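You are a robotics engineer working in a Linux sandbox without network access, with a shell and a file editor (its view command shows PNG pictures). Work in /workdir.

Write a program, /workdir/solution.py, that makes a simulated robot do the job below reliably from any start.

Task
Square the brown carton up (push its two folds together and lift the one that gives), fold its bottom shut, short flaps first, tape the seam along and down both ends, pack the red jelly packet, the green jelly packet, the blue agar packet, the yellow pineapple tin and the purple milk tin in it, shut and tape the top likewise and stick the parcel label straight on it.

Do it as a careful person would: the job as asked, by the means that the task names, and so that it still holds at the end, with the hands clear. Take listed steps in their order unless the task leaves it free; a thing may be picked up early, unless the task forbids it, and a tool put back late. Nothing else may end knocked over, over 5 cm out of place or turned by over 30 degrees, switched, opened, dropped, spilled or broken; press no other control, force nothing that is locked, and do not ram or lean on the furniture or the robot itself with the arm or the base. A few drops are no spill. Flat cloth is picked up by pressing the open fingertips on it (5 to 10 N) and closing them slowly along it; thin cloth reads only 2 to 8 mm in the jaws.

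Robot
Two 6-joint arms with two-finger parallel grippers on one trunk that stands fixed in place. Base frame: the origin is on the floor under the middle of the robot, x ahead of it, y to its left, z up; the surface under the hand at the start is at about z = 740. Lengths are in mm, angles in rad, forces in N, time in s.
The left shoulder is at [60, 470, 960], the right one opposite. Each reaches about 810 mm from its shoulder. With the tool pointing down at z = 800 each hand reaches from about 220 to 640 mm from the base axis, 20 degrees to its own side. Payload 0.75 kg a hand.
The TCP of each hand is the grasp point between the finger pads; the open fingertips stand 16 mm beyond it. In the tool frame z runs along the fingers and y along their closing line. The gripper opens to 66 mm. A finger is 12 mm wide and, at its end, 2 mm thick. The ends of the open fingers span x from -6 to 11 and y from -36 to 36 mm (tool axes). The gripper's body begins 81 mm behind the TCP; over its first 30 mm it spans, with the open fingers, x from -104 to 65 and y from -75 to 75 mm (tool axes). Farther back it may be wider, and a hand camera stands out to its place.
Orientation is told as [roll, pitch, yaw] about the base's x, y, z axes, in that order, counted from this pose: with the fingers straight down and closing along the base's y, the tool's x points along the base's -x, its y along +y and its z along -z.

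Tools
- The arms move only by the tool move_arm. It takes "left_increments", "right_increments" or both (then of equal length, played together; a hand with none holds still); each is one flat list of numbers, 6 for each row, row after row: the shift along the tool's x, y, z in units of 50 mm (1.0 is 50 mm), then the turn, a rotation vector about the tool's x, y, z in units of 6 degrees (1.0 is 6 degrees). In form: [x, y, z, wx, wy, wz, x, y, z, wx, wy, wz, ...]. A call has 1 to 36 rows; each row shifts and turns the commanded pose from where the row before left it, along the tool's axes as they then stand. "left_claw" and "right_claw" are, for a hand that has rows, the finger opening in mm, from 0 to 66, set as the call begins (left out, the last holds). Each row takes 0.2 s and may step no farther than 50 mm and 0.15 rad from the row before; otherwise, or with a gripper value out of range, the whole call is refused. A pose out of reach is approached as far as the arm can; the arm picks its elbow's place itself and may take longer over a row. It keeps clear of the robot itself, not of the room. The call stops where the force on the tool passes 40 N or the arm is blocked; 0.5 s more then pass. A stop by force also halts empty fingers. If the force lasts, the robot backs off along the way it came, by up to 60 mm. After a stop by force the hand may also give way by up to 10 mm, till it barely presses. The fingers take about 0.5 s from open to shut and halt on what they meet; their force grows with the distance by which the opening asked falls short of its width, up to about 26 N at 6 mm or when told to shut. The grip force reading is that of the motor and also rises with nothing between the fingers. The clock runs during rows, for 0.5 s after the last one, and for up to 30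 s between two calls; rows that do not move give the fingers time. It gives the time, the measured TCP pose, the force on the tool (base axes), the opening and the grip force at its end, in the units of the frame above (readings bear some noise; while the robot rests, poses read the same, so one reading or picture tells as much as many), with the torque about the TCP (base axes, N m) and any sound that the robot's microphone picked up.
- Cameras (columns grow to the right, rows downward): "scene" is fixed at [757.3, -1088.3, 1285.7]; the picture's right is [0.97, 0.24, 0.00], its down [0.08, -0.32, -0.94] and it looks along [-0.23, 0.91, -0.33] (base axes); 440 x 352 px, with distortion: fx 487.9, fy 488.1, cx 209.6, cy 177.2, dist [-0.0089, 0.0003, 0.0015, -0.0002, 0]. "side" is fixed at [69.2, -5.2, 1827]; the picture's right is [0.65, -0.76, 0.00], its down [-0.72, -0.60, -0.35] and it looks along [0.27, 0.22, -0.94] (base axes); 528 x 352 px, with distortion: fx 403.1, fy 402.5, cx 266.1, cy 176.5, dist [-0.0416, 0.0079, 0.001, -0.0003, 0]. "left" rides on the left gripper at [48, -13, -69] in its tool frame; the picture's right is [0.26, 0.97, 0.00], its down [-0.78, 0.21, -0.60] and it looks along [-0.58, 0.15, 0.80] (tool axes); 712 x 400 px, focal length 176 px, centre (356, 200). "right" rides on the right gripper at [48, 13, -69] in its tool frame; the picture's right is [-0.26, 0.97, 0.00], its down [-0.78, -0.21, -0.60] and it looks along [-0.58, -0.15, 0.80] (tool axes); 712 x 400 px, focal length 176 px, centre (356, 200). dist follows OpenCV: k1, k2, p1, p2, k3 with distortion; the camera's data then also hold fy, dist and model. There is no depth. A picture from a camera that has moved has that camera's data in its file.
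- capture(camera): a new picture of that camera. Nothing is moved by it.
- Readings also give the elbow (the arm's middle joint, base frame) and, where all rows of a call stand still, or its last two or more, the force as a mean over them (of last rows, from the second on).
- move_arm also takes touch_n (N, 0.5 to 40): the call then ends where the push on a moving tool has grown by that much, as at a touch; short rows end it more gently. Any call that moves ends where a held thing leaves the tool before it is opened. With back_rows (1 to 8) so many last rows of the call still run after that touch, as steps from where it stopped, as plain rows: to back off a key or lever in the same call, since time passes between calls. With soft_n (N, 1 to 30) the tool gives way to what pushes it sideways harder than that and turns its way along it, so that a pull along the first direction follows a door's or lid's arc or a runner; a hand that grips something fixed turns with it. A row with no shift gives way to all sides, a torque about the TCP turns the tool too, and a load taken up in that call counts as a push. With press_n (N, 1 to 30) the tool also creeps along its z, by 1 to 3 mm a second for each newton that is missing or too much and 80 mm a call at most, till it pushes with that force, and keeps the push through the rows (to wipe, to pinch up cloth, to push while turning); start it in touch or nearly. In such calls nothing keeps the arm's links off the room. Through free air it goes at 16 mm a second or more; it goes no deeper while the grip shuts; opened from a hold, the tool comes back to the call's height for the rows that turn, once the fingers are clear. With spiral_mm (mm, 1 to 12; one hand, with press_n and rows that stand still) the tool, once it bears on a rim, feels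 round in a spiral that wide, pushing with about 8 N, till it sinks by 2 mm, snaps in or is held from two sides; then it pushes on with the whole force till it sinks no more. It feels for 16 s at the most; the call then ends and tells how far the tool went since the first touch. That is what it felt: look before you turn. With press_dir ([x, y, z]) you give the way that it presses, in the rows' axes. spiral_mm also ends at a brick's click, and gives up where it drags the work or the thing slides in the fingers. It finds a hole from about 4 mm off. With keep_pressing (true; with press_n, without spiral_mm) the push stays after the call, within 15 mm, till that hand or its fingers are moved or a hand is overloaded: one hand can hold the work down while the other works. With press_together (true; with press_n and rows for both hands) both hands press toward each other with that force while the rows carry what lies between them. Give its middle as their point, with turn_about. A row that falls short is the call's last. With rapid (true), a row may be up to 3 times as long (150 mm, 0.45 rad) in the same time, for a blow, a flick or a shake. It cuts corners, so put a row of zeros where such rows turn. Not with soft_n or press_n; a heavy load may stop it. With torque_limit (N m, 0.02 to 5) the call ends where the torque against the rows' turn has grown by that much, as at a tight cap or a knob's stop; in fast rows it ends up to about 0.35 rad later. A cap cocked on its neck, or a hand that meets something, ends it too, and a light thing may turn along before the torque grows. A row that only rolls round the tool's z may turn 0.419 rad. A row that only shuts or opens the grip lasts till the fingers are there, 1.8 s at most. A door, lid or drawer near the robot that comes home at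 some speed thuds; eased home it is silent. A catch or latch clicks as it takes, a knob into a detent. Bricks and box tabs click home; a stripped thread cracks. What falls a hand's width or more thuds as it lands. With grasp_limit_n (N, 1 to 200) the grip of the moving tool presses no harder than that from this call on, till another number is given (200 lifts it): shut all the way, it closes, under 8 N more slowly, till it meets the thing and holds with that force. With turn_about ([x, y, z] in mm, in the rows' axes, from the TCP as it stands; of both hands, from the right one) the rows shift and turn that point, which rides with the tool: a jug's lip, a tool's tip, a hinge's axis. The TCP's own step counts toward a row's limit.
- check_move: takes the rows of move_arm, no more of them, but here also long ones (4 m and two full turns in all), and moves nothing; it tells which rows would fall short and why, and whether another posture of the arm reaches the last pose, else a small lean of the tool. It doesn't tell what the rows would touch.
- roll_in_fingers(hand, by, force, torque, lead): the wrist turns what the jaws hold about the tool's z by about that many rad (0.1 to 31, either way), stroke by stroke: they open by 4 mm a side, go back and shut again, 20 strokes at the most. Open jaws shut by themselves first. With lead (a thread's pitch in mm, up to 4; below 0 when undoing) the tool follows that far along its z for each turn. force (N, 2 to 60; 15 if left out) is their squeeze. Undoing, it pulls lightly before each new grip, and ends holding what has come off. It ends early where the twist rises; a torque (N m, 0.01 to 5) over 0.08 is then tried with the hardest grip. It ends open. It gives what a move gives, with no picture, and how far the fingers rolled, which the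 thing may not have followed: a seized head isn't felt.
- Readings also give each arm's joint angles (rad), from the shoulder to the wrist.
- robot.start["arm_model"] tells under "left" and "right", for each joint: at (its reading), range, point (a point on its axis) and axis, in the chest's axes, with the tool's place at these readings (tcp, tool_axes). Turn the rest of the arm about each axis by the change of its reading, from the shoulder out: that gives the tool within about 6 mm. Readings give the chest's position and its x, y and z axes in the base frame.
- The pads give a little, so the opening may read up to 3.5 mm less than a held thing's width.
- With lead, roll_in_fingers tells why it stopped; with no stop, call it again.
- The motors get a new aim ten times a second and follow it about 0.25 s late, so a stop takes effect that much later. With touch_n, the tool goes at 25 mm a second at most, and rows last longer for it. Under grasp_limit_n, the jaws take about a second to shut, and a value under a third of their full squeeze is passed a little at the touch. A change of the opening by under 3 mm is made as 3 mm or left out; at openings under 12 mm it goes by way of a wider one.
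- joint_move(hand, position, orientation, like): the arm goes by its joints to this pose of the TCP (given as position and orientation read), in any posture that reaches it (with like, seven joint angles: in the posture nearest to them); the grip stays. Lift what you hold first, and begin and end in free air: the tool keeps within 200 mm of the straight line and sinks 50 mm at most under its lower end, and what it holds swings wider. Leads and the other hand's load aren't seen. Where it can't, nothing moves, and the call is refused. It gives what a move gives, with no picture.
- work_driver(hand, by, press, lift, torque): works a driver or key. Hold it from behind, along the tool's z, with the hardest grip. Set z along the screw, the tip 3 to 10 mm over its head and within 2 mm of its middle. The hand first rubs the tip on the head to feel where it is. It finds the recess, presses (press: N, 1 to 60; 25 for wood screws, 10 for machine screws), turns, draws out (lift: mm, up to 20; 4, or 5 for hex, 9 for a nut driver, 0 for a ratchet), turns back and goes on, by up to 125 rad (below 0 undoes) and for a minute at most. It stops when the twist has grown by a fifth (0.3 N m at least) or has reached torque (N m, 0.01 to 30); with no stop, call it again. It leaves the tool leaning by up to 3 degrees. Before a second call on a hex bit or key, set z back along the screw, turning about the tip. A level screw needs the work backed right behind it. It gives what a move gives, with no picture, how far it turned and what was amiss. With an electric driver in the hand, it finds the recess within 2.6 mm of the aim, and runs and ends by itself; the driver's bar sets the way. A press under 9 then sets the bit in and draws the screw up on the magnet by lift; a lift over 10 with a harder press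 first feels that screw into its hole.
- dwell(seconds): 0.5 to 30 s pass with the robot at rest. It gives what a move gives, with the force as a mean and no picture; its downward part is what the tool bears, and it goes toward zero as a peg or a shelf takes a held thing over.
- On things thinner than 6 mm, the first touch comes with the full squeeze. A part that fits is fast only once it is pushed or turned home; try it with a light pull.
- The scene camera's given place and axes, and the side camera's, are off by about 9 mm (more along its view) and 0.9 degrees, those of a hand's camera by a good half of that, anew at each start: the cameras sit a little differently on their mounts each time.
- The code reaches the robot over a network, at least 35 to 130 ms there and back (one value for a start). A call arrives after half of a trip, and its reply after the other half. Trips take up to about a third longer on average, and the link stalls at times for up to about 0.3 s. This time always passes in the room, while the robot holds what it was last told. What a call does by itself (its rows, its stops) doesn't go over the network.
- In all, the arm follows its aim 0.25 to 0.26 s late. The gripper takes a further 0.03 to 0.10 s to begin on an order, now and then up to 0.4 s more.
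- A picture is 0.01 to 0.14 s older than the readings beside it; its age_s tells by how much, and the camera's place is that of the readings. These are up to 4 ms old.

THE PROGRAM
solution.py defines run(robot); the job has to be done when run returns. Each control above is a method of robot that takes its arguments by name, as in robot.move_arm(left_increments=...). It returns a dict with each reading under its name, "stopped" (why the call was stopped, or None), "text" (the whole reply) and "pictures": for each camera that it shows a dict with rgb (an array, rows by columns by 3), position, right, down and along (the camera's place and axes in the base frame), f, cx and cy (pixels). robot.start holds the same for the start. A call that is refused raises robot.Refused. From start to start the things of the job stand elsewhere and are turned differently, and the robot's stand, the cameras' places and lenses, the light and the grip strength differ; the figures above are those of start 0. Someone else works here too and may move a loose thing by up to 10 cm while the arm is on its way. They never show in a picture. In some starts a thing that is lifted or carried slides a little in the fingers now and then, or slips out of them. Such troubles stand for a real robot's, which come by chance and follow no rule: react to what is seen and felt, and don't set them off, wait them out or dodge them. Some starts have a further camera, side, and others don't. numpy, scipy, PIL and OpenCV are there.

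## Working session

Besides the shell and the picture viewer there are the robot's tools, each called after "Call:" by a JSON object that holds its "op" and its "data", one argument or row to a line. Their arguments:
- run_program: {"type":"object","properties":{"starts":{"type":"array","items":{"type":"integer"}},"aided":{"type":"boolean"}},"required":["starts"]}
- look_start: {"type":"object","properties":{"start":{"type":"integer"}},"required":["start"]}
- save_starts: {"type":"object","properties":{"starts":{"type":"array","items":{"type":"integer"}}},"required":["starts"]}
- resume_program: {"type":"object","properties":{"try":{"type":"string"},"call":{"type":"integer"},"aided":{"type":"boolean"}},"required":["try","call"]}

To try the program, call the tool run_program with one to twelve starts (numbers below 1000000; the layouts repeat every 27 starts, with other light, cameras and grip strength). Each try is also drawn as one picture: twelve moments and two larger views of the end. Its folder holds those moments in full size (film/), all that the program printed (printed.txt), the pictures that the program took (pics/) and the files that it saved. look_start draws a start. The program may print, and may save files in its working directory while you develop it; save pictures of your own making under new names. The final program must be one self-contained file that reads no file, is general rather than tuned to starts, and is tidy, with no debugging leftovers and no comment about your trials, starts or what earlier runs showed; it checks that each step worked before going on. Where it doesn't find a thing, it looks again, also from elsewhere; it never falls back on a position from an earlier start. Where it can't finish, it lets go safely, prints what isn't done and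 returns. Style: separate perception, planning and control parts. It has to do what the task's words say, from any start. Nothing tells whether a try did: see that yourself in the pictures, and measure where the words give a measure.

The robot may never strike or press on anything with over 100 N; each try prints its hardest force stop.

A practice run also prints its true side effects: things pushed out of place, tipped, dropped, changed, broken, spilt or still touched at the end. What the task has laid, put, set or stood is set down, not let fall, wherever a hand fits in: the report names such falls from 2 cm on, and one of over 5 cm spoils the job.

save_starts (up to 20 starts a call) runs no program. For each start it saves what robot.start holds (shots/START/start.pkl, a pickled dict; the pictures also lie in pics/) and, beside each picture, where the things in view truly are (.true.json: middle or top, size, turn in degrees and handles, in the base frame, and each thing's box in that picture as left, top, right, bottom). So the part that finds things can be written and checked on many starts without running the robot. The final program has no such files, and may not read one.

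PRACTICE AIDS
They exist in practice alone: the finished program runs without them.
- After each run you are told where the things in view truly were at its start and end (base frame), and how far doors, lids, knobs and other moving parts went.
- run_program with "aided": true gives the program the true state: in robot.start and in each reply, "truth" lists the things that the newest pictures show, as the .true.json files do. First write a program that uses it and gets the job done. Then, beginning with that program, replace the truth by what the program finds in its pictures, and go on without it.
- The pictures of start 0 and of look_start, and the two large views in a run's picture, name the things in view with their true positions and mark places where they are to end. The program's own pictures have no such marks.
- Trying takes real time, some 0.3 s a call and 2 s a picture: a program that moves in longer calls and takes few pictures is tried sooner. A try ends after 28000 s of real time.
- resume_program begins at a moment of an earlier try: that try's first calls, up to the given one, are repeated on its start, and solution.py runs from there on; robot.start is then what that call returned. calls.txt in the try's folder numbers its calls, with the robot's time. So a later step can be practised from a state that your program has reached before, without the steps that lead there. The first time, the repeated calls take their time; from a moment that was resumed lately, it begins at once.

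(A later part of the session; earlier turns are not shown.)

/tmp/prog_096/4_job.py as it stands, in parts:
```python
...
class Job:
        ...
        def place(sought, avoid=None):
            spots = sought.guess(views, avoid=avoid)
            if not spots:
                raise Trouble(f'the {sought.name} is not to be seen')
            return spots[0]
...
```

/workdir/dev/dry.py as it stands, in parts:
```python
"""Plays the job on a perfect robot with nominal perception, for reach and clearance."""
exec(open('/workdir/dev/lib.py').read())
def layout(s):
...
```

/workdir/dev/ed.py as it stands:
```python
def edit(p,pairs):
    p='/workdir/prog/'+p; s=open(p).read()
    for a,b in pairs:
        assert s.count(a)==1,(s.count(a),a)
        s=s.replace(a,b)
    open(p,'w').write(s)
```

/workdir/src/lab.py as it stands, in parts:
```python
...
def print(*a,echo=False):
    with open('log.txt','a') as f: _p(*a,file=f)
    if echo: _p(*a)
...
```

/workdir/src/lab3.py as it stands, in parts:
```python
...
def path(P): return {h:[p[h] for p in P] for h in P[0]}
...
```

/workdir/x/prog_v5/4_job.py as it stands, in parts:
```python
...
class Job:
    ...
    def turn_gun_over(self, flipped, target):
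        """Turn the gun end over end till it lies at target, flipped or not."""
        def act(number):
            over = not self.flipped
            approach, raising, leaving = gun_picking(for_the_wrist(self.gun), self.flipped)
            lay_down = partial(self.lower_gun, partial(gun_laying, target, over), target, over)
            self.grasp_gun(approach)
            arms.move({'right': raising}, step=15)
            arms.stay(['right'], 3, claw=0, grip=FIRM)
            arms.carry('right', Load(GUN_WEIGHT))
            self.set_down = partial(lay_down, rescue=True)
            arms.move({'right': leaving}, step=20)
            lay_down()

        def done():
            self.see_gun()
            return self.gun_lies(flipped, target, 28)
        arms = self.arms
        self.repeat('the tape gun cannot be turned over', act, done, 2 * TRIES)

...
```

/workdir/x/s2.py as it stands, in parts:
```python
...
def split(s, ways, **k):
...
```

View /workdir/runs/154_start1049/film.png

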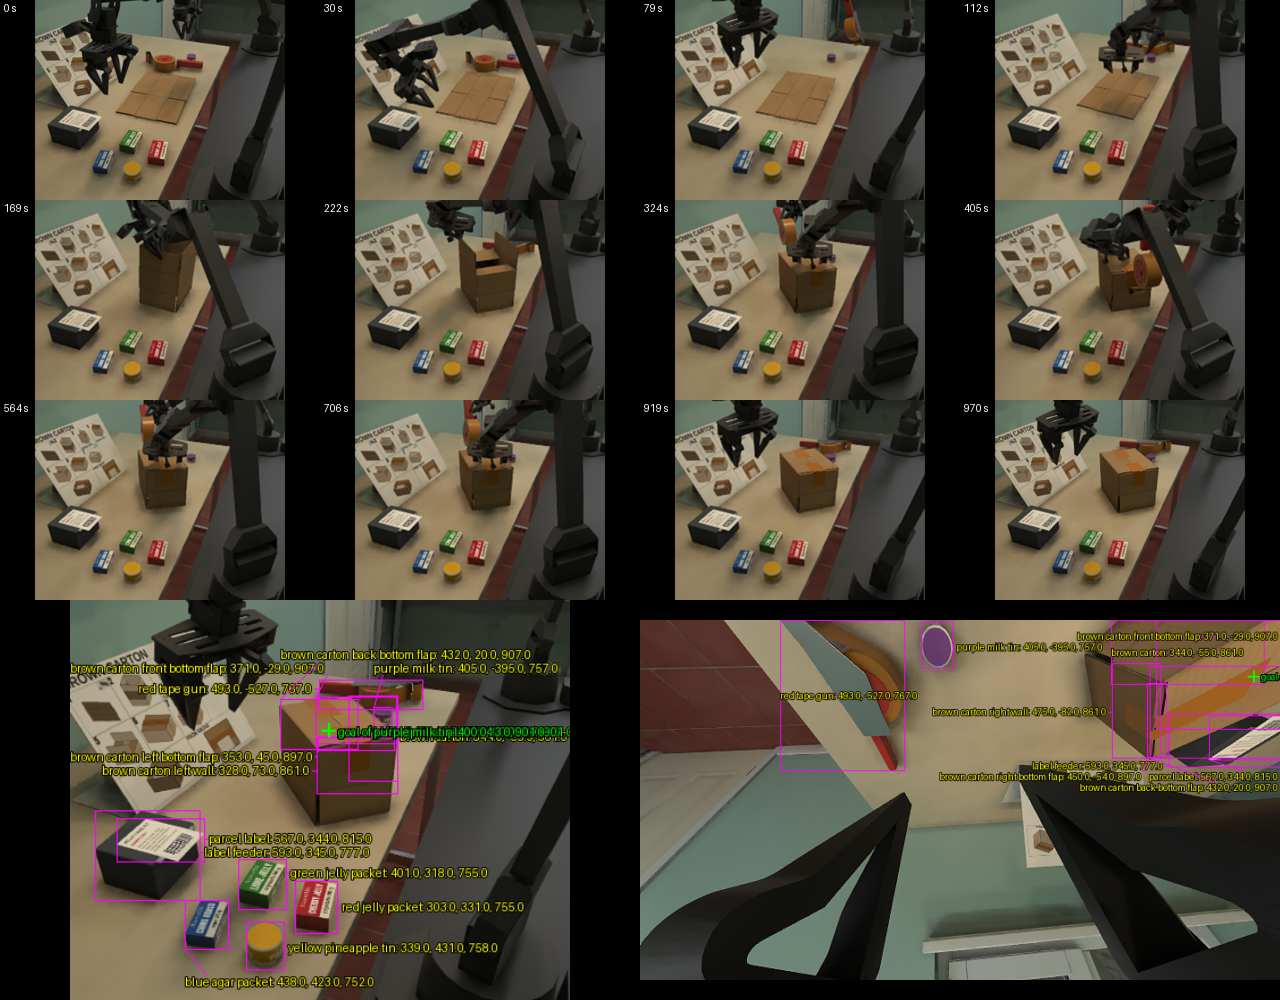

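```bash
cd /workdir && ls runs/154_start1049/pics | grep png | sed -n 42,90p | tr '\n' ' '; grep -n "^def shows_in_box" -A50 prog/1_see.py; grep -n "def colour(self" -A22 prog/1_see.py; grep -n "def end_glances" -A14 prog/2_plan.py; grep -n "^COLOURS" -B3 -A32 prog/1_see.py
```

```text
148_left.png 150_left.png 180_left.png 181_right.png 183_left.png 184_right.png 187_left.png 188_right.png 190_right.png 200_left.png 202_left.png 231_left.png 232_right.png 235_left.png 236_right.png 238_left.png 239_right.png 241_right.png 251_left.png 253_left.png 282_left.png 283_right.png 285_left.png 286_right.png 288_left.png 289_right.png 294_left.png 295_right.png 297_right.png 307_left.png 309_left.png 337_left.png 338_right.png 340_left.png 341_right.png 343_left.png 344_right.png 346_right.png 356_left.png 358_left.png 386_left.png 387_right.png 389_left.png 390_right.png 392_left.png 393_right.png 399_left.png 400_right.png 402_right.png 745:def shows_in_box(views, good, spot):
746-    """Whether a solid patch of the good's colour lies within the box's walls."""
747-    cells = np.array([[spot.at(u, v, FLOOR + good.height) for u in range(-100, 101, 4)] for v in range(-70, 71, 4)])
748-    patches = (((value > 0.7) & shown).astype(np.uint8) for value, shown in
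749-               (view.colour_at(good.kind, cells) for view in views))
750-    return any(cv2.morphologyEx(patch, cv2.MORPH_OPEN, np.ones((3, 3), np.uint8)).sum() > 28 for patch in patches)
751-
752-
753-def has_slid(before, after):
754-    """Whether what shows between the fingers of a resting hand has moved from one picture to the next."""
755-    patch, around = before.rgb[90:175, 270:440], after.rgb[72:193, 252:458]
756-    return cv2.matchTemplate(around, patch, cv2.TM_CCOEFF_NORMED).max() < 0.6
757-
758-
759-def stands_out(views, here, beside, normal):
760-    """Whether a face has another colour at some of its points than beside them."""
761-    for view in views:
762-        pixels = [view.project(np.array(points)) for points in (here, beside)]
763-        pixels = [p[view.shows(p)] for p in pixels]
764-        if unit(view.p - here[0]) @ normal > 0.2 and min(map(len, pixels)) > 3:
765-            a, b = (np.log(np.median(view.rgb[tuple(np.rint(p).astype(int).T[::-1])], axis=0) + 3) for p in pixels)
766-            if np.linalg.norm(a - b) > 0.12:
767-                return True
768-    return False
769-
770-
771-def shows_tape(views, spot, top):
772-    """Whether the middle of a level face has the tape's colour."""
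773-    points = np.array([spot.at(u, v, top) for u in range(-60, 61, 10) for v in (-10, 10)])
774-    tape = np.concatenate([value[shown] for value, shown in (view.colour_at('tape', points) for view in views)])
775-    return (tape > 0.5).sum() > len(tape) / 2
776-
777-
778-def seam_is_taped(views, spot, top):
779-    """Whether tape lies on both long flaps, all along the seam."""
780-    def patch(u, vs):
781-        return [spot.at(u + du, v, top) for du in range(-15, 16, 5) for v in vs]
782-    return all(stands_out(views, patch(u, (side * 6, side * 10)), patch(u, (side * 46, side * 54)), Z)
783-               for u in (-80, -40, 0, 40, 80) for side in (-1, 1))
784-
785-
786-def ends_are_taped(views, spot, top):
787-    def patch(end, vs):
788-        return [spot.at(end * HALF_LENGTH, v, top - under) for under in range(14, 29, 2) for v in vs]
789-    return all(stands_out(views, patch(end, (-10, 0, 10)), patch(end, (-54, -44, 44, 54)), end * spot.U)
790-               for end in (-1, 1))
76:    def colour(self, kind):
77-        """For each pixel, from 0 to 1, how much it looks like this kind of surface."""
78-        if kind not in self.maps:
79-            a, b, bright = self.tones()
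80-            tint, light = self.calibration.tint[self.hand].astype(np.float32), self.calibration.light[self.hand]
81-            value = COLOURS[kind](a - tint[0], b - tint[1], bright / light).astype(np.float32)
82-            if kind in PRINTED:
83-                value = cv2.morphologyEx(value, cv2.MORPH_CLOSE, np.ones((5, 5), np.uint8))
84-            self.maps = dict([*self.maps.items(), (kind, value)][-MAPS_KEPT:])
85-        return self.maps[kind]
86-
87-    def sample(self, image, pixels):
88-        return map_coordinates(image, [pixels[..., 1], pixels[..., 0]], np.float32, order=1, mode='nearest')
89-
90-    def colour_at(self, kind, points):
91-        """The colour's values at points, and which of them are in view."""
92-        pixels = self.project(points)
93-        return self.sample(self.colour(kind), pixels), self.shows(pixels)
94-
95-
96-# ---- Colours: a = log(red / green) and b = log(green / blue), both less the table's ----
97-
98-def ramp(value, zero, one):
--
344:    def colour(self):
345-        return 'metal' if self.lid and self.lie == UPSIDE_DOWN else self.kind
346-
347-    def lies(self):
348-        """The ways in which it can come to rest."""
349-        return [self, replace(self, lie=UPSIDE_DOWN), replace(self, width=self.height, height=self.width, lie=ON_SIDE),
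350-                replace(self, length=self.height, height=self.length, lie=ON_END)][:3 if self.lid else 4]
351-
352-    def shapes(self):
353-        x, y, z = self.length / 2, self.width / 2, self.height
354-        if self.round:
355-            return [drum(self.lid if self.lie == RIGHT_WAY_UP else x, (z - 0.5, z))]
356-        if self.lid:
357-            return [drum(x, (-0.4 * y, y - 1)).moved(about(X, 90), Z * x)]
358-        if not self.striped:
359-            return [block((-x, x), (-y, y), (0, z), 3)]
360-        return [block((-x, x), (-0.42 * y, y), (z - 0.5, z), 3), block((-x, 0.5 - x), (-y, y), (0, z), 3),
361-                block((x - 0.5, x), (-y, y), (0, z), 3),
362-                block((1 - x, x - 1), (1 - y, y - 1), (0, z - 1), coloured=False)]
363-
364-
365-GOODS = (Good('red jelly packet', 75, 50, 30), Good('green jelly packet', 75, 50, 30),
366-         Good('blue agar packet', 70, 42, 24), Good('yellow pineapple tin', 52, 52, 36, lid=22.7),
545:def end_glances(box, number):
546-    """Each camera on the end of the box that lies on its side."""
547-    return {hand: glance(box.spot.at(-s * 95, 0, box.top - 30), aim(azimuth, 32), (-20, 0, 175), number)
548-            for (hand, s), azimuth in zip(SIDES, (-65, 85))}
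549-
550-
551-# ---- Turning the box over --------------------------------------------------------------
552-
553-def by_corners(spot, middle, roll, pitch, apart=1.0, squeeze=0.0, spin=180.0):
554-    """Open fingers astride two opposite corners; the box is rolled about the line between them."""
555-    diagonal = HALF_LENGTH * spot.U - HALF_WIDTH * spot.V
556-    rolled = about(unit(diagonal), roll)
557-    ways = {}
558-    for hand, s in SIDES:
559-        inward = s * unit(spot.U - spot.V)
122-
123-
124-PRINTED = ('red', 'green', 'blue', 'label')
125:COLOURS = {
126-    'gun': hue(-6, 14, 0.15, 0.45),
127-    'hub': lambda a, b, light: ramp(a - b, 0.1, 0.26),
128-    'red': hue(-14, 14, 0.15, 0.5),
129-    'green': hue(142, 22, 0.1, 0.35),
130-    'blue': hue(240, 16, 0.25, 0.45),
131-    'yellow': hue(79, 10, 0.2, 0.5),
132-    'purple': hue(-62, 20, 0.15, 0.35),
133-    'label': whiteness,
134-    'metal': lambda a, b, light: ramp(a + b, -0.05, -0.13) * ramp(np.hypot(a, b), 0.5, 0.4) * ramp(light, 0.3, 0.45),
135-    'pale': lambda a, b, light: np.log(light + 0.05) - 3 * np.hypot(a + 0.08, b + 0.08),
136-    'card': lambda a, b, light: brownness(a, b, light, 1.7),
137-    'taped card': lambda a, b, light: brownness(a, b, light, 6.0),
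138-    'tape': lambda a, b, light: (brownness(a, b, light, 6.0) - brownness(a, b, light, 2.2)) * ramp(light, 0.3, 0.5),
139-    'robot': lambda a, b, light: ramp(light, 0.45, 0.35) * ramp(a + b, 0.2, 0.05),
140-}
141-
142-
143-def measure_tint(views):
144-    """The table's colour and brightness as these views of one camera show it."""
145-    points = np.array([(x, y, TABLE) for x in range(320, 680, 12) for y in range(-500, 500, 12)], float)
146-    found = []
147-    for view in views:
148-        pixels = view.project(points)
149-        column, row = pixels[view.shows(pixels)].astype(int).T
150-        found.append(np.column_stack([tone[row, column] for tone in view.tones()]))
151-    found = np.concatenate(found)
152-    found = found[found[:, 2] > 0.6 * np.percentile(found[:, 2], 70)]
153-    warmth = found[:, 0] + found[:, 1]
154-    table = found[np.abs(warmth - np.percentile(warmth, 35)) < 0.1]
155-    return np.median(table[:, :2], axis=0), float(np.median(table[:, 2]))
156-
157-
```

```bash
cd /workdir && python3 -c "
from PIL import Image
import glob
f=['runs/154_start1049/pics/%s.png'%n for n in '180_left 181_right 183_left 184_right 187_left 188_right'.split()]
W=Image.new('RGB',(800*2,440*3))
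for i,x in enumerate(f): W.paste(Image.open(x).crop((156,0,556,220)).resize((800,440),Image.BICUBIC),((i%2)*800,(i//2)*440))
W.save('view/a.png')
"
```

```text
(no output)
```

View /workdir/view/a.png

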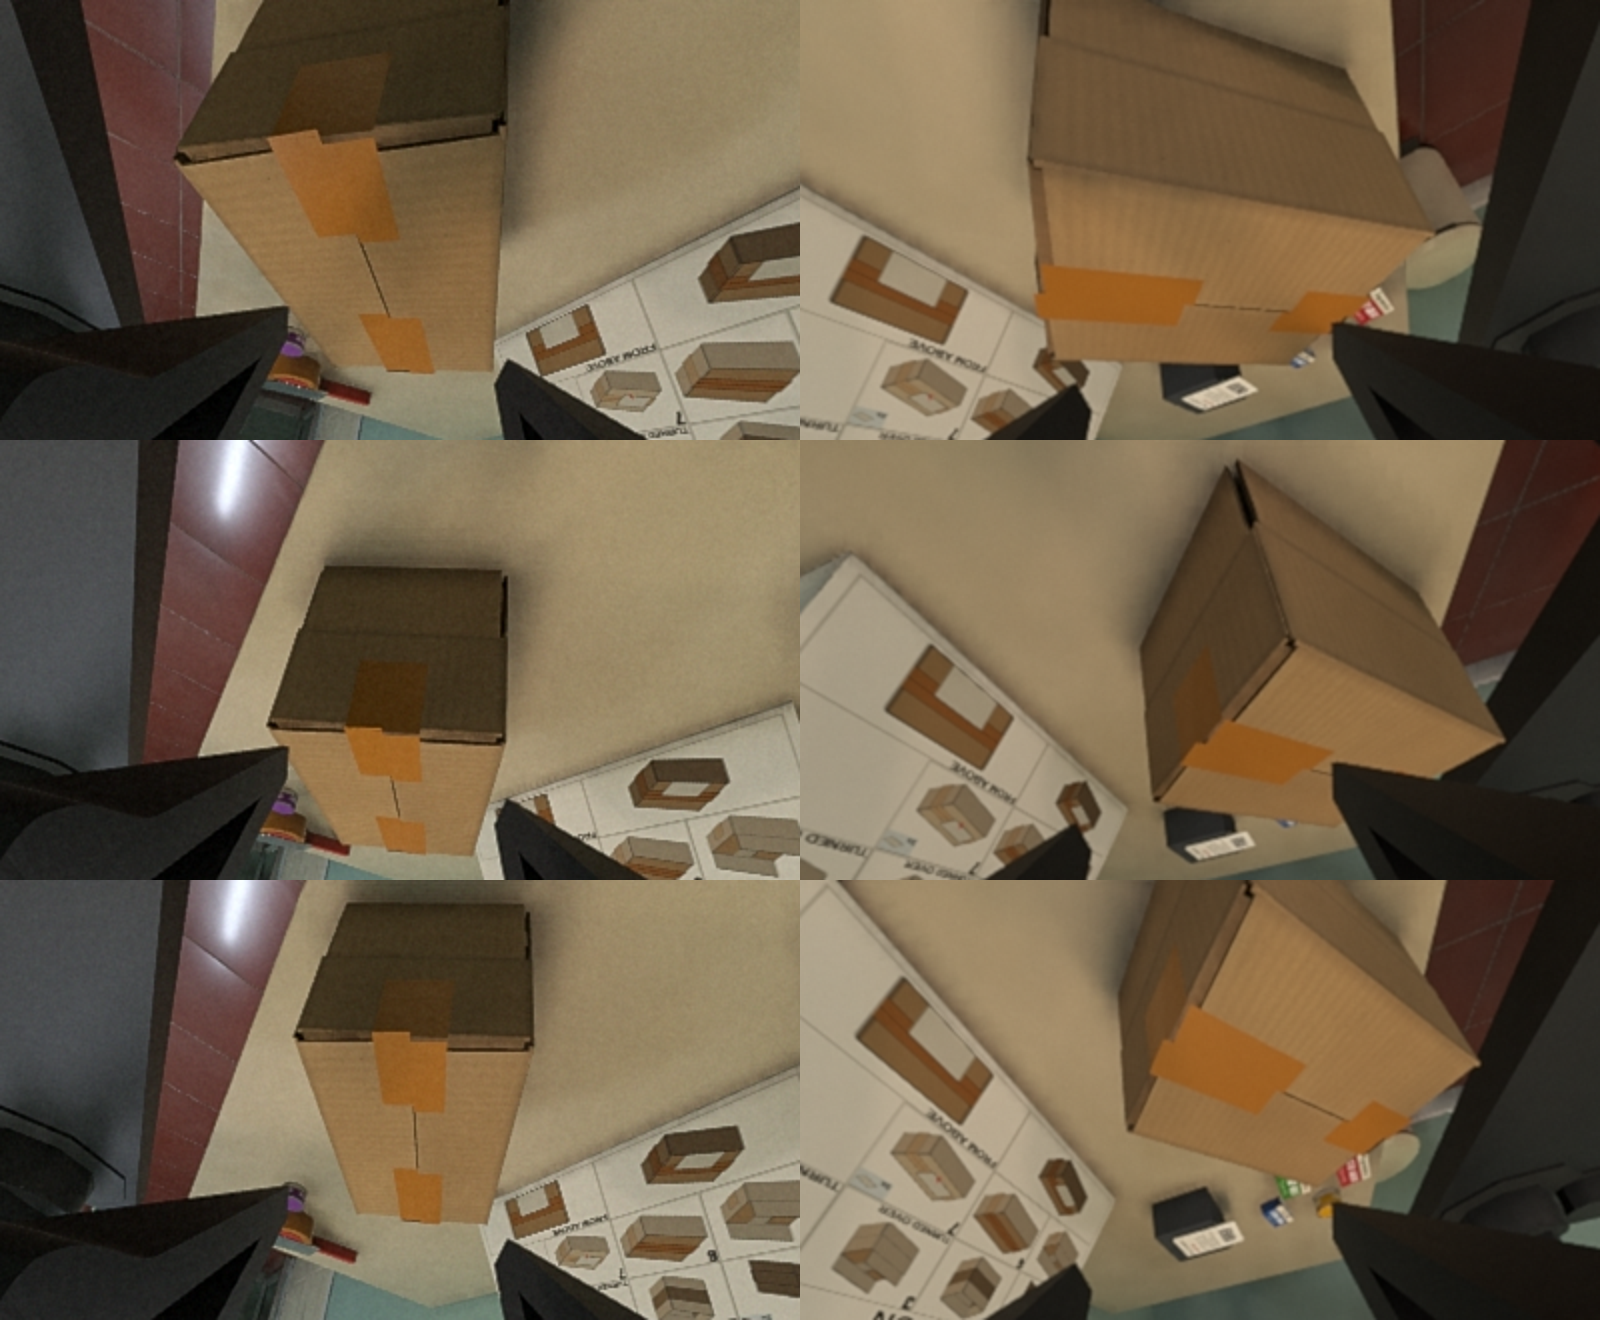

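```bash
cd /workdir && ls runs/154_start1049/pics | grep png | tail -12 | tr '\n' ' '; python3 -c "
from PIL import Image
import glob
f=['runs/154_start1049/pics/%s.png'%n for n in '232_right 283_right 338_right 387_right 148_left 200_left'.split()]
W=Image.new('RGB',(600*3,400*2))
for i,x in enumerate(f): W.paste(Image.open(x).crop((210,0,510,200)).resize((600,400),Image.BICUBIC) if i<4 else Image.open(x).crop((56,0,656,400)),((i%3)*600,(i//3)*400))
W.save('view/a.png')
"; sed -n 516,545p prog/2_plan.py; grep -n "class Hold" -A32 prog/1_see.py; grep -n "def fit_to_tape" -A6 prog/*.py
```

```text
438_right.png 440_right.png 442_right.png 444_right.png 446_right.png 448_right.png 450_left.png 451_right.png 453_left.png 454_right.png 456_left.png 457_right.png 

def landing(box):
    """The left hand's open fingers press both long flaps down, then lean out of the gun's way."""
    yaw = box.spot.yaw
    return [box.tips(30, 0, over, yaw + swivel, tilt, down) for over, swivel, tilt, down in (
        (85, -18, 28, 0), (46, -18, 28, 2), (8, -18, 28, 8), (7, -42, 35, 6), (7, -60, 50, 6), (5, -65, 55, 17))]


def making_way(box):
    yaw = box.spot.yaw
    return [box.tips(30, 0, 9, yaw - 65, 55), box.tips(30, 15, 51, yaw - 65, 55), box.tips(-10, 110, 91, yaw - 52, 55)]


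def steadying(box):
    return [box.tips(-35, 0, over, box.spot.yaw - 27, 45, down) for over, down in ((61, 0), (16, 0), (5, 4), (3, 20))]


SHOWING_GUN = reaching(vec(400, -235, TABLE + 270), aim(75, GUN_TILT), PAD)


def fit_to_tape(hold):
    return abs(hold.tilt - USUAL_HOLD.tilt) < 7 and np.linalg.norm(hold.roller - USUAL_HOLD.roller) < 20


def gun_glance(number):
    return {'left': glance(SHOWING_GUN.p - 60 * Z, aim(-80, 55), (-30, 0, 250), number)}


def end_glances(box, number):
293:class Hold:
294-    """How the gun lies in the fingers: its angle to them, and its middle in the tool's axes."""
295-    tilt: float
296-    x: float
297-    z: float
298-
299-    @property
300-    def R(self):
301-        return about(Y, self.tilt - 90)
302-
303-    @property
304-    def roller(self):
305-        return vec(self.x, 0, self.z) + self.R @ ROLLER
306-
307-    def model(self, tool):
308-        return gun(tool.R @ self.R, tool.p + tool.R @ vec(self.x, 0, self.z))
309-
310-    def swung(self, angle):
311-        x, _, z = about(Y, angle) @ vec(self.x, 0, self.z)
312-        return Hold(self.tilt + angle, x, z)
313-
314-
315-USUAL_HOLD = Hold(53.0, 47.0, 40.0)
316-
317-
318-RIGHT_WAY_UP, UPSIDE_DOWN, ON_SIDE, ON_END = range(4)
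319-
320-
321-@dataclass(frozen=True)
322-class Good:
323-    """A thing to be packed, with its size as it lies; a tin has the radius of its lid's coloured middle."""
324-    name: str
325-    length: float
prog/2_plan.py:537:def fit_to_tape(hold):
prog/2_plan.py-538-    return abs(hold.tilt - USUAL_HOLD.tilt) < 7 and np.linalg.norm(hold.roller - USUAL_HOLD.roller) < 20
prog/2_plan.py-539-
prog/2_plan.py-540-
prog/2_plan.py-541-def gun_glance(number):
prog/2_plan.py-542-    return {'left': glance(SHOWING_GUN.p - 60 * Z, aim(-80, 55), (-30, 0, 250), number)}
prog/2_plan.py-543-
```

View /workdir/view/a.png

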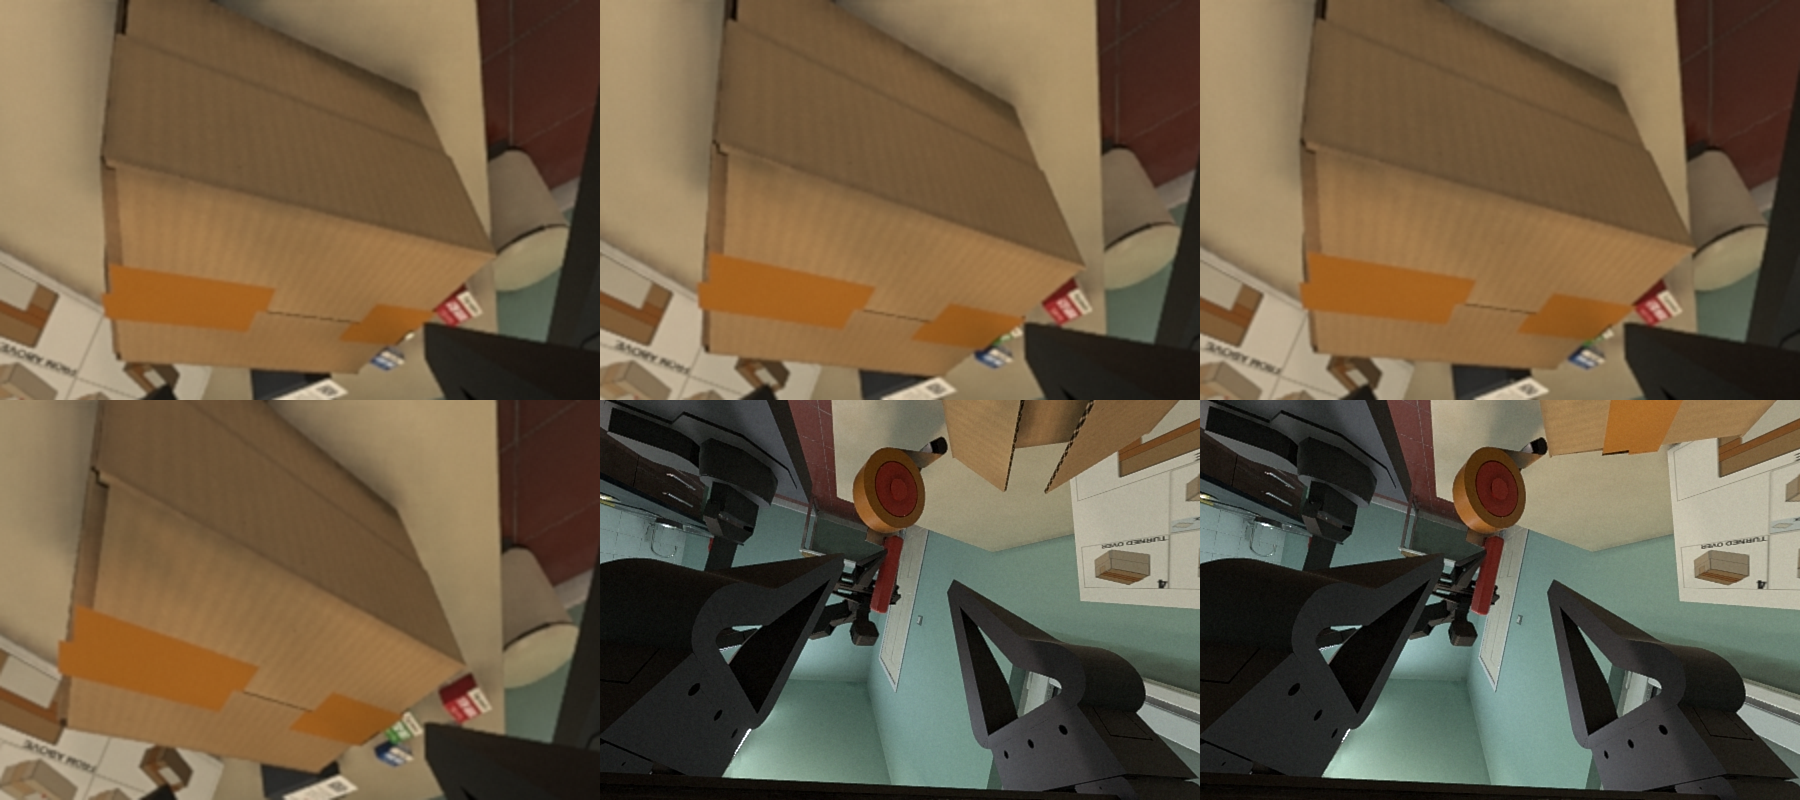

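```bash
cd /workdir && python3 -c "
from PIL import Image, ImageDraw
import glob
N='398 410 412 414 416 418 420 429 431 433 435 437 439 456 460 466'.split()
W=Image.new('RGB',(440*4,250*4))
for i,n in enumerate(N):
    im=Image.open(f'runs/154_start1044/pics/{n}_right.png').crop((136,0,576,250)); ImageDraw.Draw(im).text((3,3),n,fill='yellow'); W.paste(im,((i%4)*440,(i//4)*250))
W.save('view/a.png')
"; ls runs/154_start1044/film
```

```text
00_0s.png
01_45s.png
02_75s.png
03_119s.png
04_177s.png
05_260s.png
06_326s.png
07_462s.png
08_643s.png
09_841s.png
10_934s.png
11_1061s.png
```

View /workdir/view/a.png

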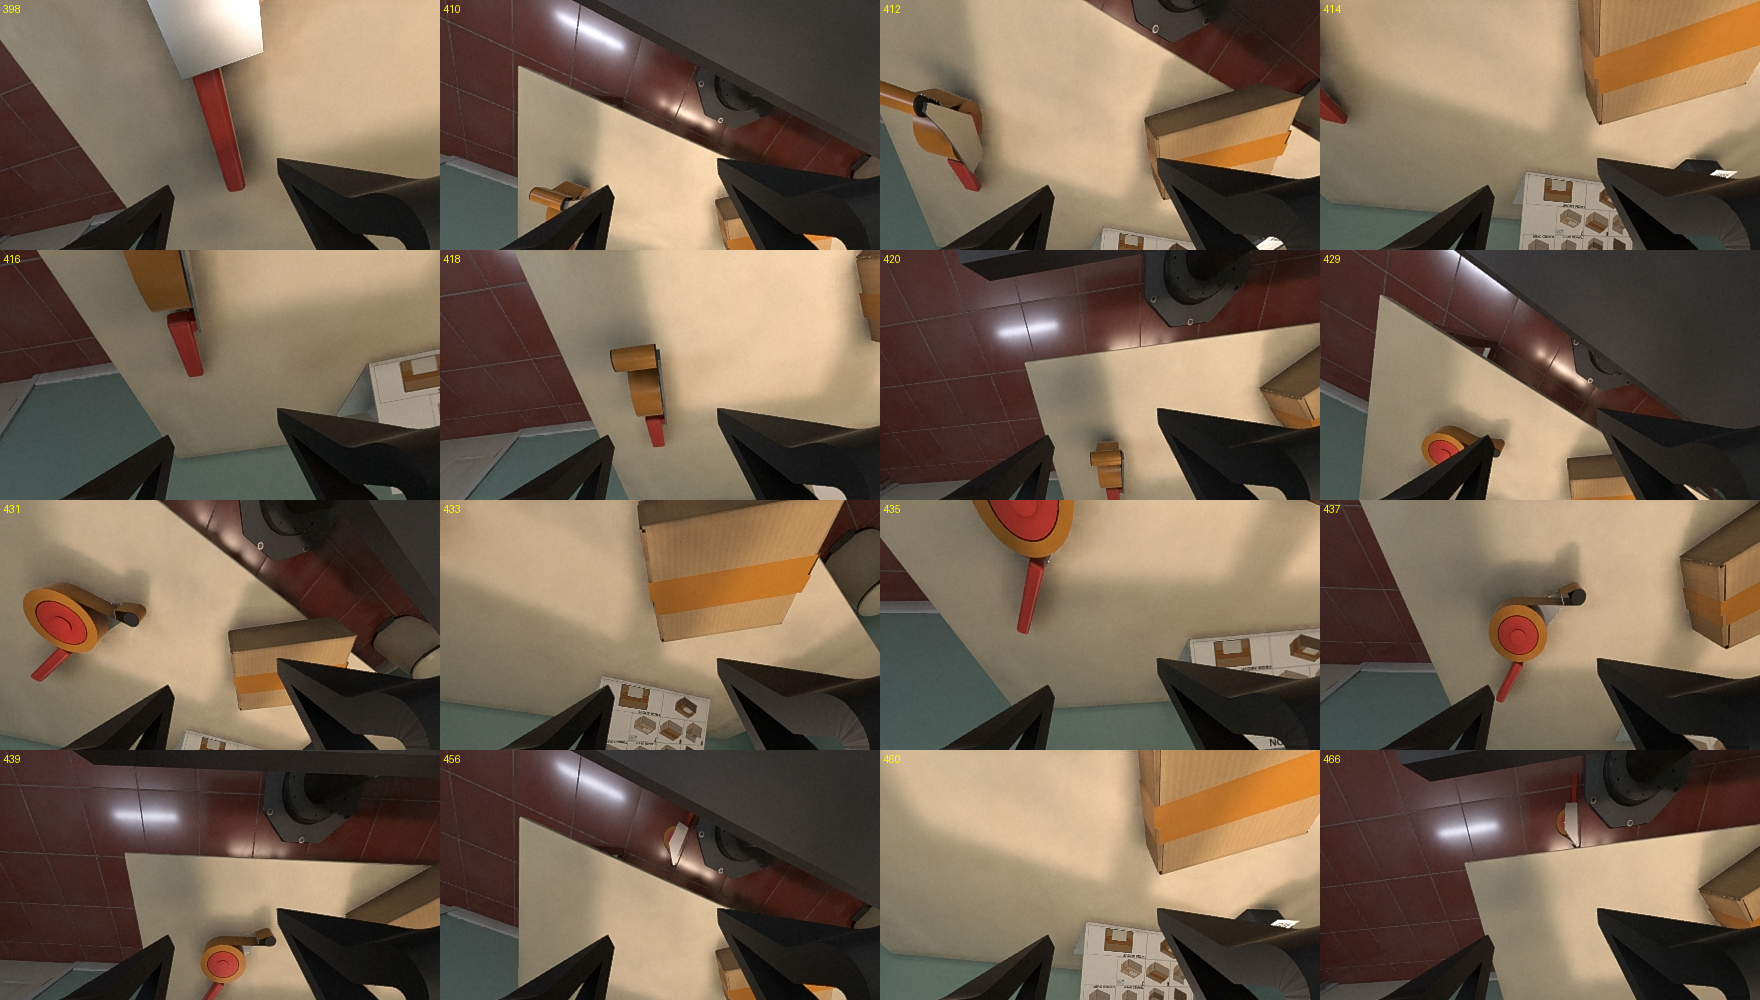

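```bash
cd /workdir && cat > x/probe.py <<'E'
def run(robot):
    s = robot.start
    print({k: s[k] for k in s if any(w in k for w in ('right_position', 'right_orientation', 'right_force', 'right_finger', 'stopped', 'time', 'heard'))})
    for cam in ('scene', 'right'):
        r = robot.capture(camera=cam)
        print(cam, [{k: v for k, v in t.items() if k not in ('box', 'size')} for t in r.get('truth', []) if 'gun' in t['name']])
E
cp x/probe.py solution.py
```

```text
(no output)
```

Call:
{"op": "resume_program", "data": {
  "try": "154_start1044",
  "call": 397,
  "aided": true
}}

```text
start 1044: the program ran to its end; ended at 938 s after 2 calls; force stops 0; side effects: pc gun is still touched; picture: runs/155_start1044/film.png
truly, at the start (base frame, mm): red jelly packet middle [362.0, 437.0, 755.0], turned -110.0 degrees; brown carton inside top [460.0, 197.0, 818.0], turned -111.0 degrees; green jelly packet middle [448.0, 411.0, 755.0], turned -86.0 degrees; blue agar packet middle [477.0, 528.0, 752.0], turned -67.0 degrees; yellow pineapple tin middle [351.0, 531.0, 758.0], turned -106.0 degrees; purple milk tin middle [423.0, -285.0, 757.0], turned -108.0 degrees; parcel label middle [577.0, 463.0, 815.0], turned -76.0 degrees; brown carton right bottom flap middle [357.0, 44.0, 744.0], turned to -0.0 degrees (shut 90.0, open 0.0); brown carton back bottom flap middle [364.0, 74.0, 751.0], turned to 0.0 degrees (shut 90.0, open 0.0); brown carton right wall middle [431.0, 15.0, 744.0], turned to 2.0 degrees (shut 90.0, open 0.0); brown carton back wall middle [442.0, 43.0, 751.0], turned to 178.0 degrees (shut 90.0, open 0.0); brown carton left bottom flap middle [433.0, 240.0, 748.0], turned to 0.0 degrees (shut 90.0, open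 0.0); brown carton right top flap middle [506.0, -14.0, 744.0], turned to -0.0 degrees (shut 90.0, open 0.0); brown carton front bottom flap middle [419.0, 213.0, 742.0], turned to 0.0 degrees (shut 90.0, open 0.0); brown carton back top flap middle [521.0, 13.0, 751.0], turned to 0.0 degrees (shut 90.0, open 0.0); brown carton left wall middle [508.0, 211.0, 748.0], turned to 2.0 degrees (shut 90.0, open 0.0)
truly, at the end (base frame, mm): brown carton middle [452.0, 68.0, 787.0], turned -52.0 degrees; red jelly packet middle [458.0, -5.0, 762.0], turned -52.0 degrees; brown carton inside top [391.0, 21.0, 748.0], turned -52.0 degrees; green jelly packet middle [397.0, -55.0, 762.0], turned -52.0 degrees; blue agar packet middle [329.0, 47.0, 759.0], turned -51.0 degrees; yellow pineapple tin middle [382.0, 93.0, 765.0], turned -82.0 degrees; purple milk tin middle [409.0, 38.0, 761.0], turned -135.0 degrees; parcel label middle [577.0, 463.0, 815.0], turned -76.0 degrees; red tape gun middle [502.0, -312.0, 934.0], turned -2.0 degrees; brown carton right top flap middle [435.0, -37.0, 829.0], turned to 90.0 degrees (shut 90.0, open 0.0); brown carton right wall middle [460.0, -66.0, 787.0], turned to 87.5 degrees (shut 90.0, open 0.0); brown carton back top flap middle [365.0, -8.0, 833.0], turned to 90.3 degrees (shut 90.0, open 0.0); brown carton back wall middle [335.0, -32.0, 787.0], turned to 92.5 degrees (shut 90.0, open 0.0); brown carton front top flap middle [422.0, 44.0, 833.0], turned to 90.3 degrees (shut 90.0, open 0.0); brown carton back bottom flap middle [365.0, -8.0, 742.0], turned to 90.1 degrees (shut 90.0, open 0.0); label feeder middle [603.0, 469.0, 777.0], turned -76.0 degrees
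truly, parts that move: brown carton right bottom flap turns from 90 (shut) to 0 (open) degrees: -0 at the start, -1.2 to 172 on the way, 89.8 at the end; brown carton back bottom flap turns from 90 (shut) to 0 (open) degrees: 0 at the start, 0 to 90.6 on the way, 90.1 at the end; brown carton right wall turns from 90 (shut) to 0 (open) degrees: 2 at the start, 2 to 135 on the way, 87.5 at the end; brown carton back wall turns from 90 (shut) to 0 (open) degrees: 178 at the start, 45 to 178 on the way, 92.5 at the end; brown carton left bottom flap turns from 90 (shut) to 0 (open) degrees: 0 at the start, -1.4 to 172 on the way, 89.8 at the end; brown carton right top flap turns from 90 (shut) to 0 (open) degrees: -0 at the start, -76.8 to 114 on the way, 90 at the end; brown carton front bottom flap turns from 90 (shut) to 0 (open) degrees: 0 at the start, 0 to 90.6 on the way, 90.1 at the end; brown carton back top flap turns from 90 (shut) to 0 (open) degrees: 0 at the start, -79.1 to 90.3 on the way, 90.3 at the end
{'stopped': None, 'time': 937.6, 'right_position': [461.6, -329.8, 1031.7], 'right_orientation': [-0.054, -0.257, 0.066], 'right_force': [10.4, 3.7, -1.9], 'right_finger_gap': 21.7, 'right_finger_force': 26.7}
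scene [{'name': 'red tape gun', 'centre': [502.0, -312.0, 934.0], 'yaw': -2.0, 'tilt': 70, 'foot_top_z': [779.0, 1089.0], 'handles': [[471.0, -329.0, 1023.0]]}]
right [{'name': 'red tape gun', 'centre': [502.0, -312.0, 934.0], 'yaw': -2.0, 'tilt': 70, 'foot_top_z': [779.0, 1089.0], 'handles': [[471.0, -329.0, 1023.0]]}]
```

View /workdir/runs/154_start1044/film/10_934s.png

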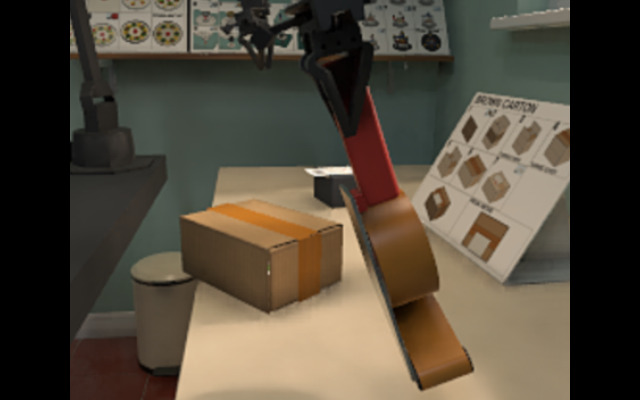

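Call:
{"op": "resume_program", "data": {
  "try": "154_start1044",
  "call": 398,
  "aided": true
}}

```text
start 1044: the program ran to its end; ended at 939 s after 2 calls; force stops 0; side effects: pc gun is still touched; picture: runs/156_start1044/film.png
truly, at the start (base frame, mm): red jelly packet middle [362.0, 437.0, 755.0], turned -110.0 degrees; brown carton inside top [460.0, 197.0, 818.0], turned -111.0 degrees; green jelly packet middle [448.0, 411.0, 755.0], turned -86.0 degrees; blue agar packet middle [477.0, 528.0, 752.0], turned -67.0 degrees; yellow pineapple tin middle [351.0, 531.0, 758.0], turned -106.0 degrees; purple milk tin middle [423.0, -285.0, 757.0], turned -108.0 degrees; parcel label middle [577.0, 463.0, 815.0], turned -76.0 degrees; brown carton right bottom flap middle [357.0, 44.0, 744.0], turned to -0.0 degrees (shut 90.0, open 0.0); brown carton back bottom flap middle [364.0, 74.0, 751.0], turned to 0.0 degrees (shut 90.0, open 0.0); brown carton right wall middle [431.0, 15.0, 744.0], turned to 2.0 degrees (shut 90.0, open 0.0); brown carton back wall middle [442.0, 43.0, 751.0], turned to 178.0 degrees (shut 90.0, open 0.0); brown carton left bottom flap middle [433.0, 240.0, 748.0], turned to 0.0 degrees (shut 90.0, open 0.0); brown carton right top flap middle [506.0, -14.0, 744.0], turned to -0.0 degrees (shut 90.0, open 0.0); brown carton front bottom flap middle [419.0, 213.0, 742.0], turned to 0.0 degrees (shut 90.0, open 0.0); brown carton back top flap middle [521.0, 13.0, 751.0], turned to 0.0 degrees (shut 90.0, open 0.0); brown carton left wall middle [508.0, 211.0, 748.0], turned to 2.0 degrees (shut 90.0, open 0.0)
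truly, at the end (base frame, mm): brown carton middle [452.0, 68.0, 787.0], turned -52.0 degrees; parcel label middle [577.0, 463.0, 815.0], turned -76.0 degrees; red tape gun middle [502.0, -313.0, 935.0], turned -2.0 degrees; brown carton right top flap middle [435.0, -37.0, 829.0], turned to 90.0 degrees (shut 90.0, open 0.0); brown carton right wall middle [460.0, -66.0, 787.0], turned to 87.5 degrees (shut 90.0, open 0.0); brown carton back top flap middle [365.0, -8.0, 833.0], turned to 90.3 degrees (shut 90.0, open 0.0); brown carton back wall middle [335.0, -32.0, 787.0], turned to 92.5 degrees (shut 90.0, open 0.0); brown carton front top flap middle [422.0, 44.0, 833.0], turned to 90.3 degrees (shut 90.0, open 0.0); brown carton back bottom flap middle [365.0, -8.0, 742.0], turned to 90.1 degrees (shut 90.0, open 0.0)
truly, parts that move: brown carton right bottom flap turns from 90 (shut) to 0 (open) degrees: -0 at the start, -0 to -0 on the way, -0 at the end; brown carton back bottom flap turns from 90 (shut) to 0 (open) degrees: 0 at the start, 0 to 90.1 on the way, 90.1 at the end; brown carton right wall turns from 90 (shut) to 0 (open) degrees: 2 at the start, 2 to 87.5 on the way, 87.5 at the end; brown carton back wall turns from 90 (shut) to 0 (open) degrees: 178 at the start, 92.5 to 178 on the way, 92.5 at the end; brown carton left bottom flap turns from 90 (shut) to 0 (open) degrees: 0 at the start, 0 to 0 on the way, 0 at the end; brown carton right top flap turns from 90 (shut) to 0 (open) degrees: -0 at the start, -0 to 90 on the way, 90 at the end; brown carton front bottom flap turns from 90 (shut) to 0 (open) degrees: 0 at the start, 0 to 0 on the way, 0 at the end; brown carton back top flap turns from 90 (shut) to 0 (open) degrees: 0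 at the start, 0 to 90.3 on the way, 90.3 at the end
{'stopped': None, 'time': 939.2, 'right_position': [461.4, -329.8, 1031.8], 'right_orientation': [-0.054, -0.257, 0.066], 'right_force': [9.8, 3.4, -2.2], 'right_finger_gap': 21.7, 'right_finger_force': 26.7}
scene [{'name': 'red tape gun', 'centre': [502.0, -313.0, 935.0], 'yaw': -2.0, 'tilt': 70, 'foot_top_z': [780.0, 1089.0], 'handles': [[470.0, -329.0, 1023.0]]}]
right [{'name': 'red tape gun', 'centre': [502.0, -313.0, 935.0], 'yaw': -2.0, 'tilt': 70, 'foot_top_z': [780.0, 1089.0], 'handles': [[470.0, -329.0, 1023.0]]}]
```

```bash
cd /workdir && cat > /tmp/e.py <<'E'
import sys; sys.path.insert(0,'/workdir/dev')
from ed import edit
edit('4_job.py',[("""        \"\"\"Turn the gun end over end till it lies at target, flipped or not.\"\"\"
        def act(number):
            over = not self.flipped
""","""        \"\"\"Turn the gun end over end till it lies at target, flipped or not; between turns it lies at its place.\"\"\"
        def act(number):
            over = not self.flipped
            spot = target if over == flipped else self.gun_place
"""),
("partial(gun_laying, target, over), target, over)","partial(gun_laying, spot, over), spot, over)")])
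E
python3 /tmp/e.py; sed -n 1,60p dev/dry.py | cut -c1-220
```

```text
"""Plays the job on a perfect robot with nominal perception, for reach and clearance."""
exec(open('/workdir/dev/lib.py').read())
def layout(s):
    T={}
    for f in glob.glob(f'/workdir/shots/{s}/pics/*.true.json'):
        d=json.load(open(f)); d=d if isinstance(d,list) else d.get('things',d)
        for t in d: T[t['name']]=t
    S=lambda t,dy=0:Spot(*t['centre'][:2],t['yaw']+dy)
    tin=S(T['purple milk tin']); y0=min(range(-365,-160,50),key=lambda y:abs(y-130-tin.y))
    return dict(goods={g:replace(S(T[g.name]),yaw=0) if g.lid else S(T[g.name]) for g in GOODS},label=S(T['parcel label'],90),
        gun=Spot(510 if tin.x>415 else 460,y0,10).shifted(v=-17),carton=S(T['brown carton']) if 'brown carton' in T else Spot(460,y0+335,-90))
class DryArms(Arms):
    def __init__(s,cal):
        s.arm={h:Arm(h,cal) for h in HANDS}; s.trace=[]; s.tag=''; s.sounds=[]; s.claw=dict.fromkeys(HANDS,66); s.calls=0
        for h in HANDS: s.arm[h].goal=Row(REST*(MIRROR if h=='left' else 1),ZERO)
    def pose(s,h): return forward(h,s.arm[h].goal.q)
    def gap(s,h): return s.claw[h]
    def view(s,h): s.calls+=1
    def wait(s,t): pass
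    def jump(s,h,q):
        s.calls+=1; s.arm[h].goal=Row(q,ZERO); s.trace.append((s.tag,[0],{h:s.arm[h].goal.q for h in HANDS},dict(s.claw)))
    def move(s,ways,step=25.,spin=6.,hold=0,claw=None,grip=None,touch=None):
        if claw is not None: s.claw.update(claw if isinstance(claw,dict) else dict.fromkeys(ways,claw))
        s.calls+=1; f=sys._getframe(); ln=[]
        while f: ln+=[f.f_lineno]*('4_job' in f.f_code.co_filename); f=f.f_back
        for row in plan_rows({h:s.arm[h].goal for h in ways},ways,step,spin):
            for h in ways: s.arm[h].goal=row[h]
            s.trace.append((s.tag,ln,{h:s.arm[h].goal.q for h in HANDS},dict(s.claw)))
exec(open('/workdir/dev/dryjob.py').read())
def hull(g):
    f=[(x,y*(g/2+t),z) for x in(-6,6) for y in(-1,1) for z,t in((16,2),(0,8),(-20,20),(-40,28))]
    return np.array(f+[(x,y,z) for x in(-30,0,30) for y in(-75,0,75) for z in(-81,-110)]+[(-104,y,z) for y in(-30,30) for z in(-85,-130)]+[(65,y,z) for y in(-30,30) for z in(-62,-110)]+[(x,y,z) for x in(-35,35) for y in(
def clear(job,L):
    out={}
    for tag,n,q,claw in job.arms.trace:
        P={h:forward(h,q[h]) for h in HANDS}; H={h:hull(claw[h])@P[h].R.T+P[h].p for h in HANDS}
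        def note(k,v):
            if v<out.get((tag,k),(1e9,))[0]: out[tag,k]=(v,n)
        note('hands',np.linalg.norm(H['left'][:,None]-H['right'],axis=2).min()-10)
        for h in HANDS:
            note(h[0]+' reach',590-np.linalg.norm(P[h].pivots[3]-SHOULDER[h]))
            def boxd(S,half,top): d=np.abs((H[h]-S.at())@about(Z,S.yaw)-[0,0,top/2])-[*half,top/2]; return (np.linalg.norm(np.maximum(d,0),axis=1)+np.minimum(d.max(1),0)).min()
            if 'label' not in tag: note(h[0]+' feeder',boxd(L['label'].shifted(u=12),(72,60),76))
            if tag in BEFORE:
                for g,S in L['goods'].items(): note(h[0]+' '+g.kind,boxd(S,(g.length/2,g.width/2),g.height))
            note(h[0]+' leaflet',(668+(H[h][:,2]-740)*.36-H[h][:,0])[H[h][:,2]<1015].min(initial=999))
            note(h[0]+' platform',boxd(Spot(100,0,0),(100,600),120))
    return out
if __name__=='__main__':
    worst={}
    for s in range(27):
        L=layout(s); job=DryJob(L)
        for name in sys.argv[1].split():
            job.arms.tag=name
            try: getattr(job,name.rstrip('12'))()
            except Trouble as e:
                import traceback; fr=[f for f in traceback.extract_tb(e.__traceback__) if '4_job' in f.filename]
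                print(s,name,e,[f.lineno for f in fr]); break
        for k,(v,n) in clear(job,L).items():
            if v<worst.get(k,(1e9,))[0]: worst[k]=(v,s,n)
```

```bash
cd /workdir && grep -A36 "DONE fold_bottom" runs/138_start1024/log.txt | cut -c1-150 | tail -28
```

```text
#117 tape1 r [395 -621 947] e[-1 0 -4] F[6 -5 -5] g22/32  
#118 tape1 r [398 -241 1017] e[0 1 1] F[-6 -2 -6] g22/31  
#119 tape1 l [360 -23 1077] e[0 0 3] F[-5 7 -1] g66/0  
   fit gun [53 43 42] m0.91 n100 s0.8
#121 tape1 l [365 120 1072] e[0 1 -2] F[8 -6 0] g66/0  
   fit card [403   0 -47  87  52  77  52  84] m0.96 n224 s0.7
#123 tape1 l [417 -15 1006] e[-3 0 -1] F[-8 10 -3] g66/0  
#124 tape1 l [427 -9 923] e[-2 0 1] F[-8 5 19] g66/0  
#125 tape1 r [282 124 1057] e[-2 -2 2] F[-2 -13 -7] g22/31  
#126 tape1 r [303 108 1053] e[17 -9 0] F[-6 -5 -6] g24/32  
#127 tape1 r [310 101 1100] e[17 -7 -6] F[-3 8 -10] g24/32 rip, rip 
#128 tape1 r [339 68 1140] e[2 0 -3] F[5 14 0] g22/31  
#129 tape1 r [337 65 1130] e[0 -3 3] F[1 4 12] g22/31 rip 
#130 tape1 r [352 50 1129] e[1 -4 3] F[1 7 13] g22/32 rip 
#131 tape1 l [478 95 1008] e[-1 0 0] F[12 -5 -1] g66/0  
#133 tape1 r [553 -170 1080] e[5 -9 -8] F[-7 -1 1] g23/32 rip 
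#134 tape1 l [377 37 937] e[1 0 2] F[1 0 3] g66/0  
#135 tape1 l [375 38 924] e[-1 1 2] F[2 1 29] g66/0  
#137 tape1 r [602 -218 954] e[-1 1 -4] F[5 -6 1] g22/32 rip 
#138 tape1 r [542 -153 1039] e[0 1 0] F[12 -1 -4] g23/32  
#139 tape1 r [484 -235 1150] e[1 2 -2] F[9 3 -3] g22/32 snap 
#140 tape1 l [377 38 980] e[0 2 0] F[1 -1 -5] g66/0  
#141 tape1 r [388 -621 1017] e[0 -2 2] F[-2 0 -1] g22/32  
#142 tape1 r [413 -621 1010] e[1 -2 2] F[-5 2 -7] g22/31  
#143 tape1 r [413 -617 960] e[1 2 1] F[0 0 0] g22/31  
#144 tape1 r [546 -621 775] e[1 -2 2] F[-8 2 4] g22/14  
#145 tape1 r [548 -621 774] e[3 -2 1] F[-1 0 3] g55/0  
#146 tape1 r [547 -619 833] e[2 0 0] F[1 0 -5] g55/0  
```

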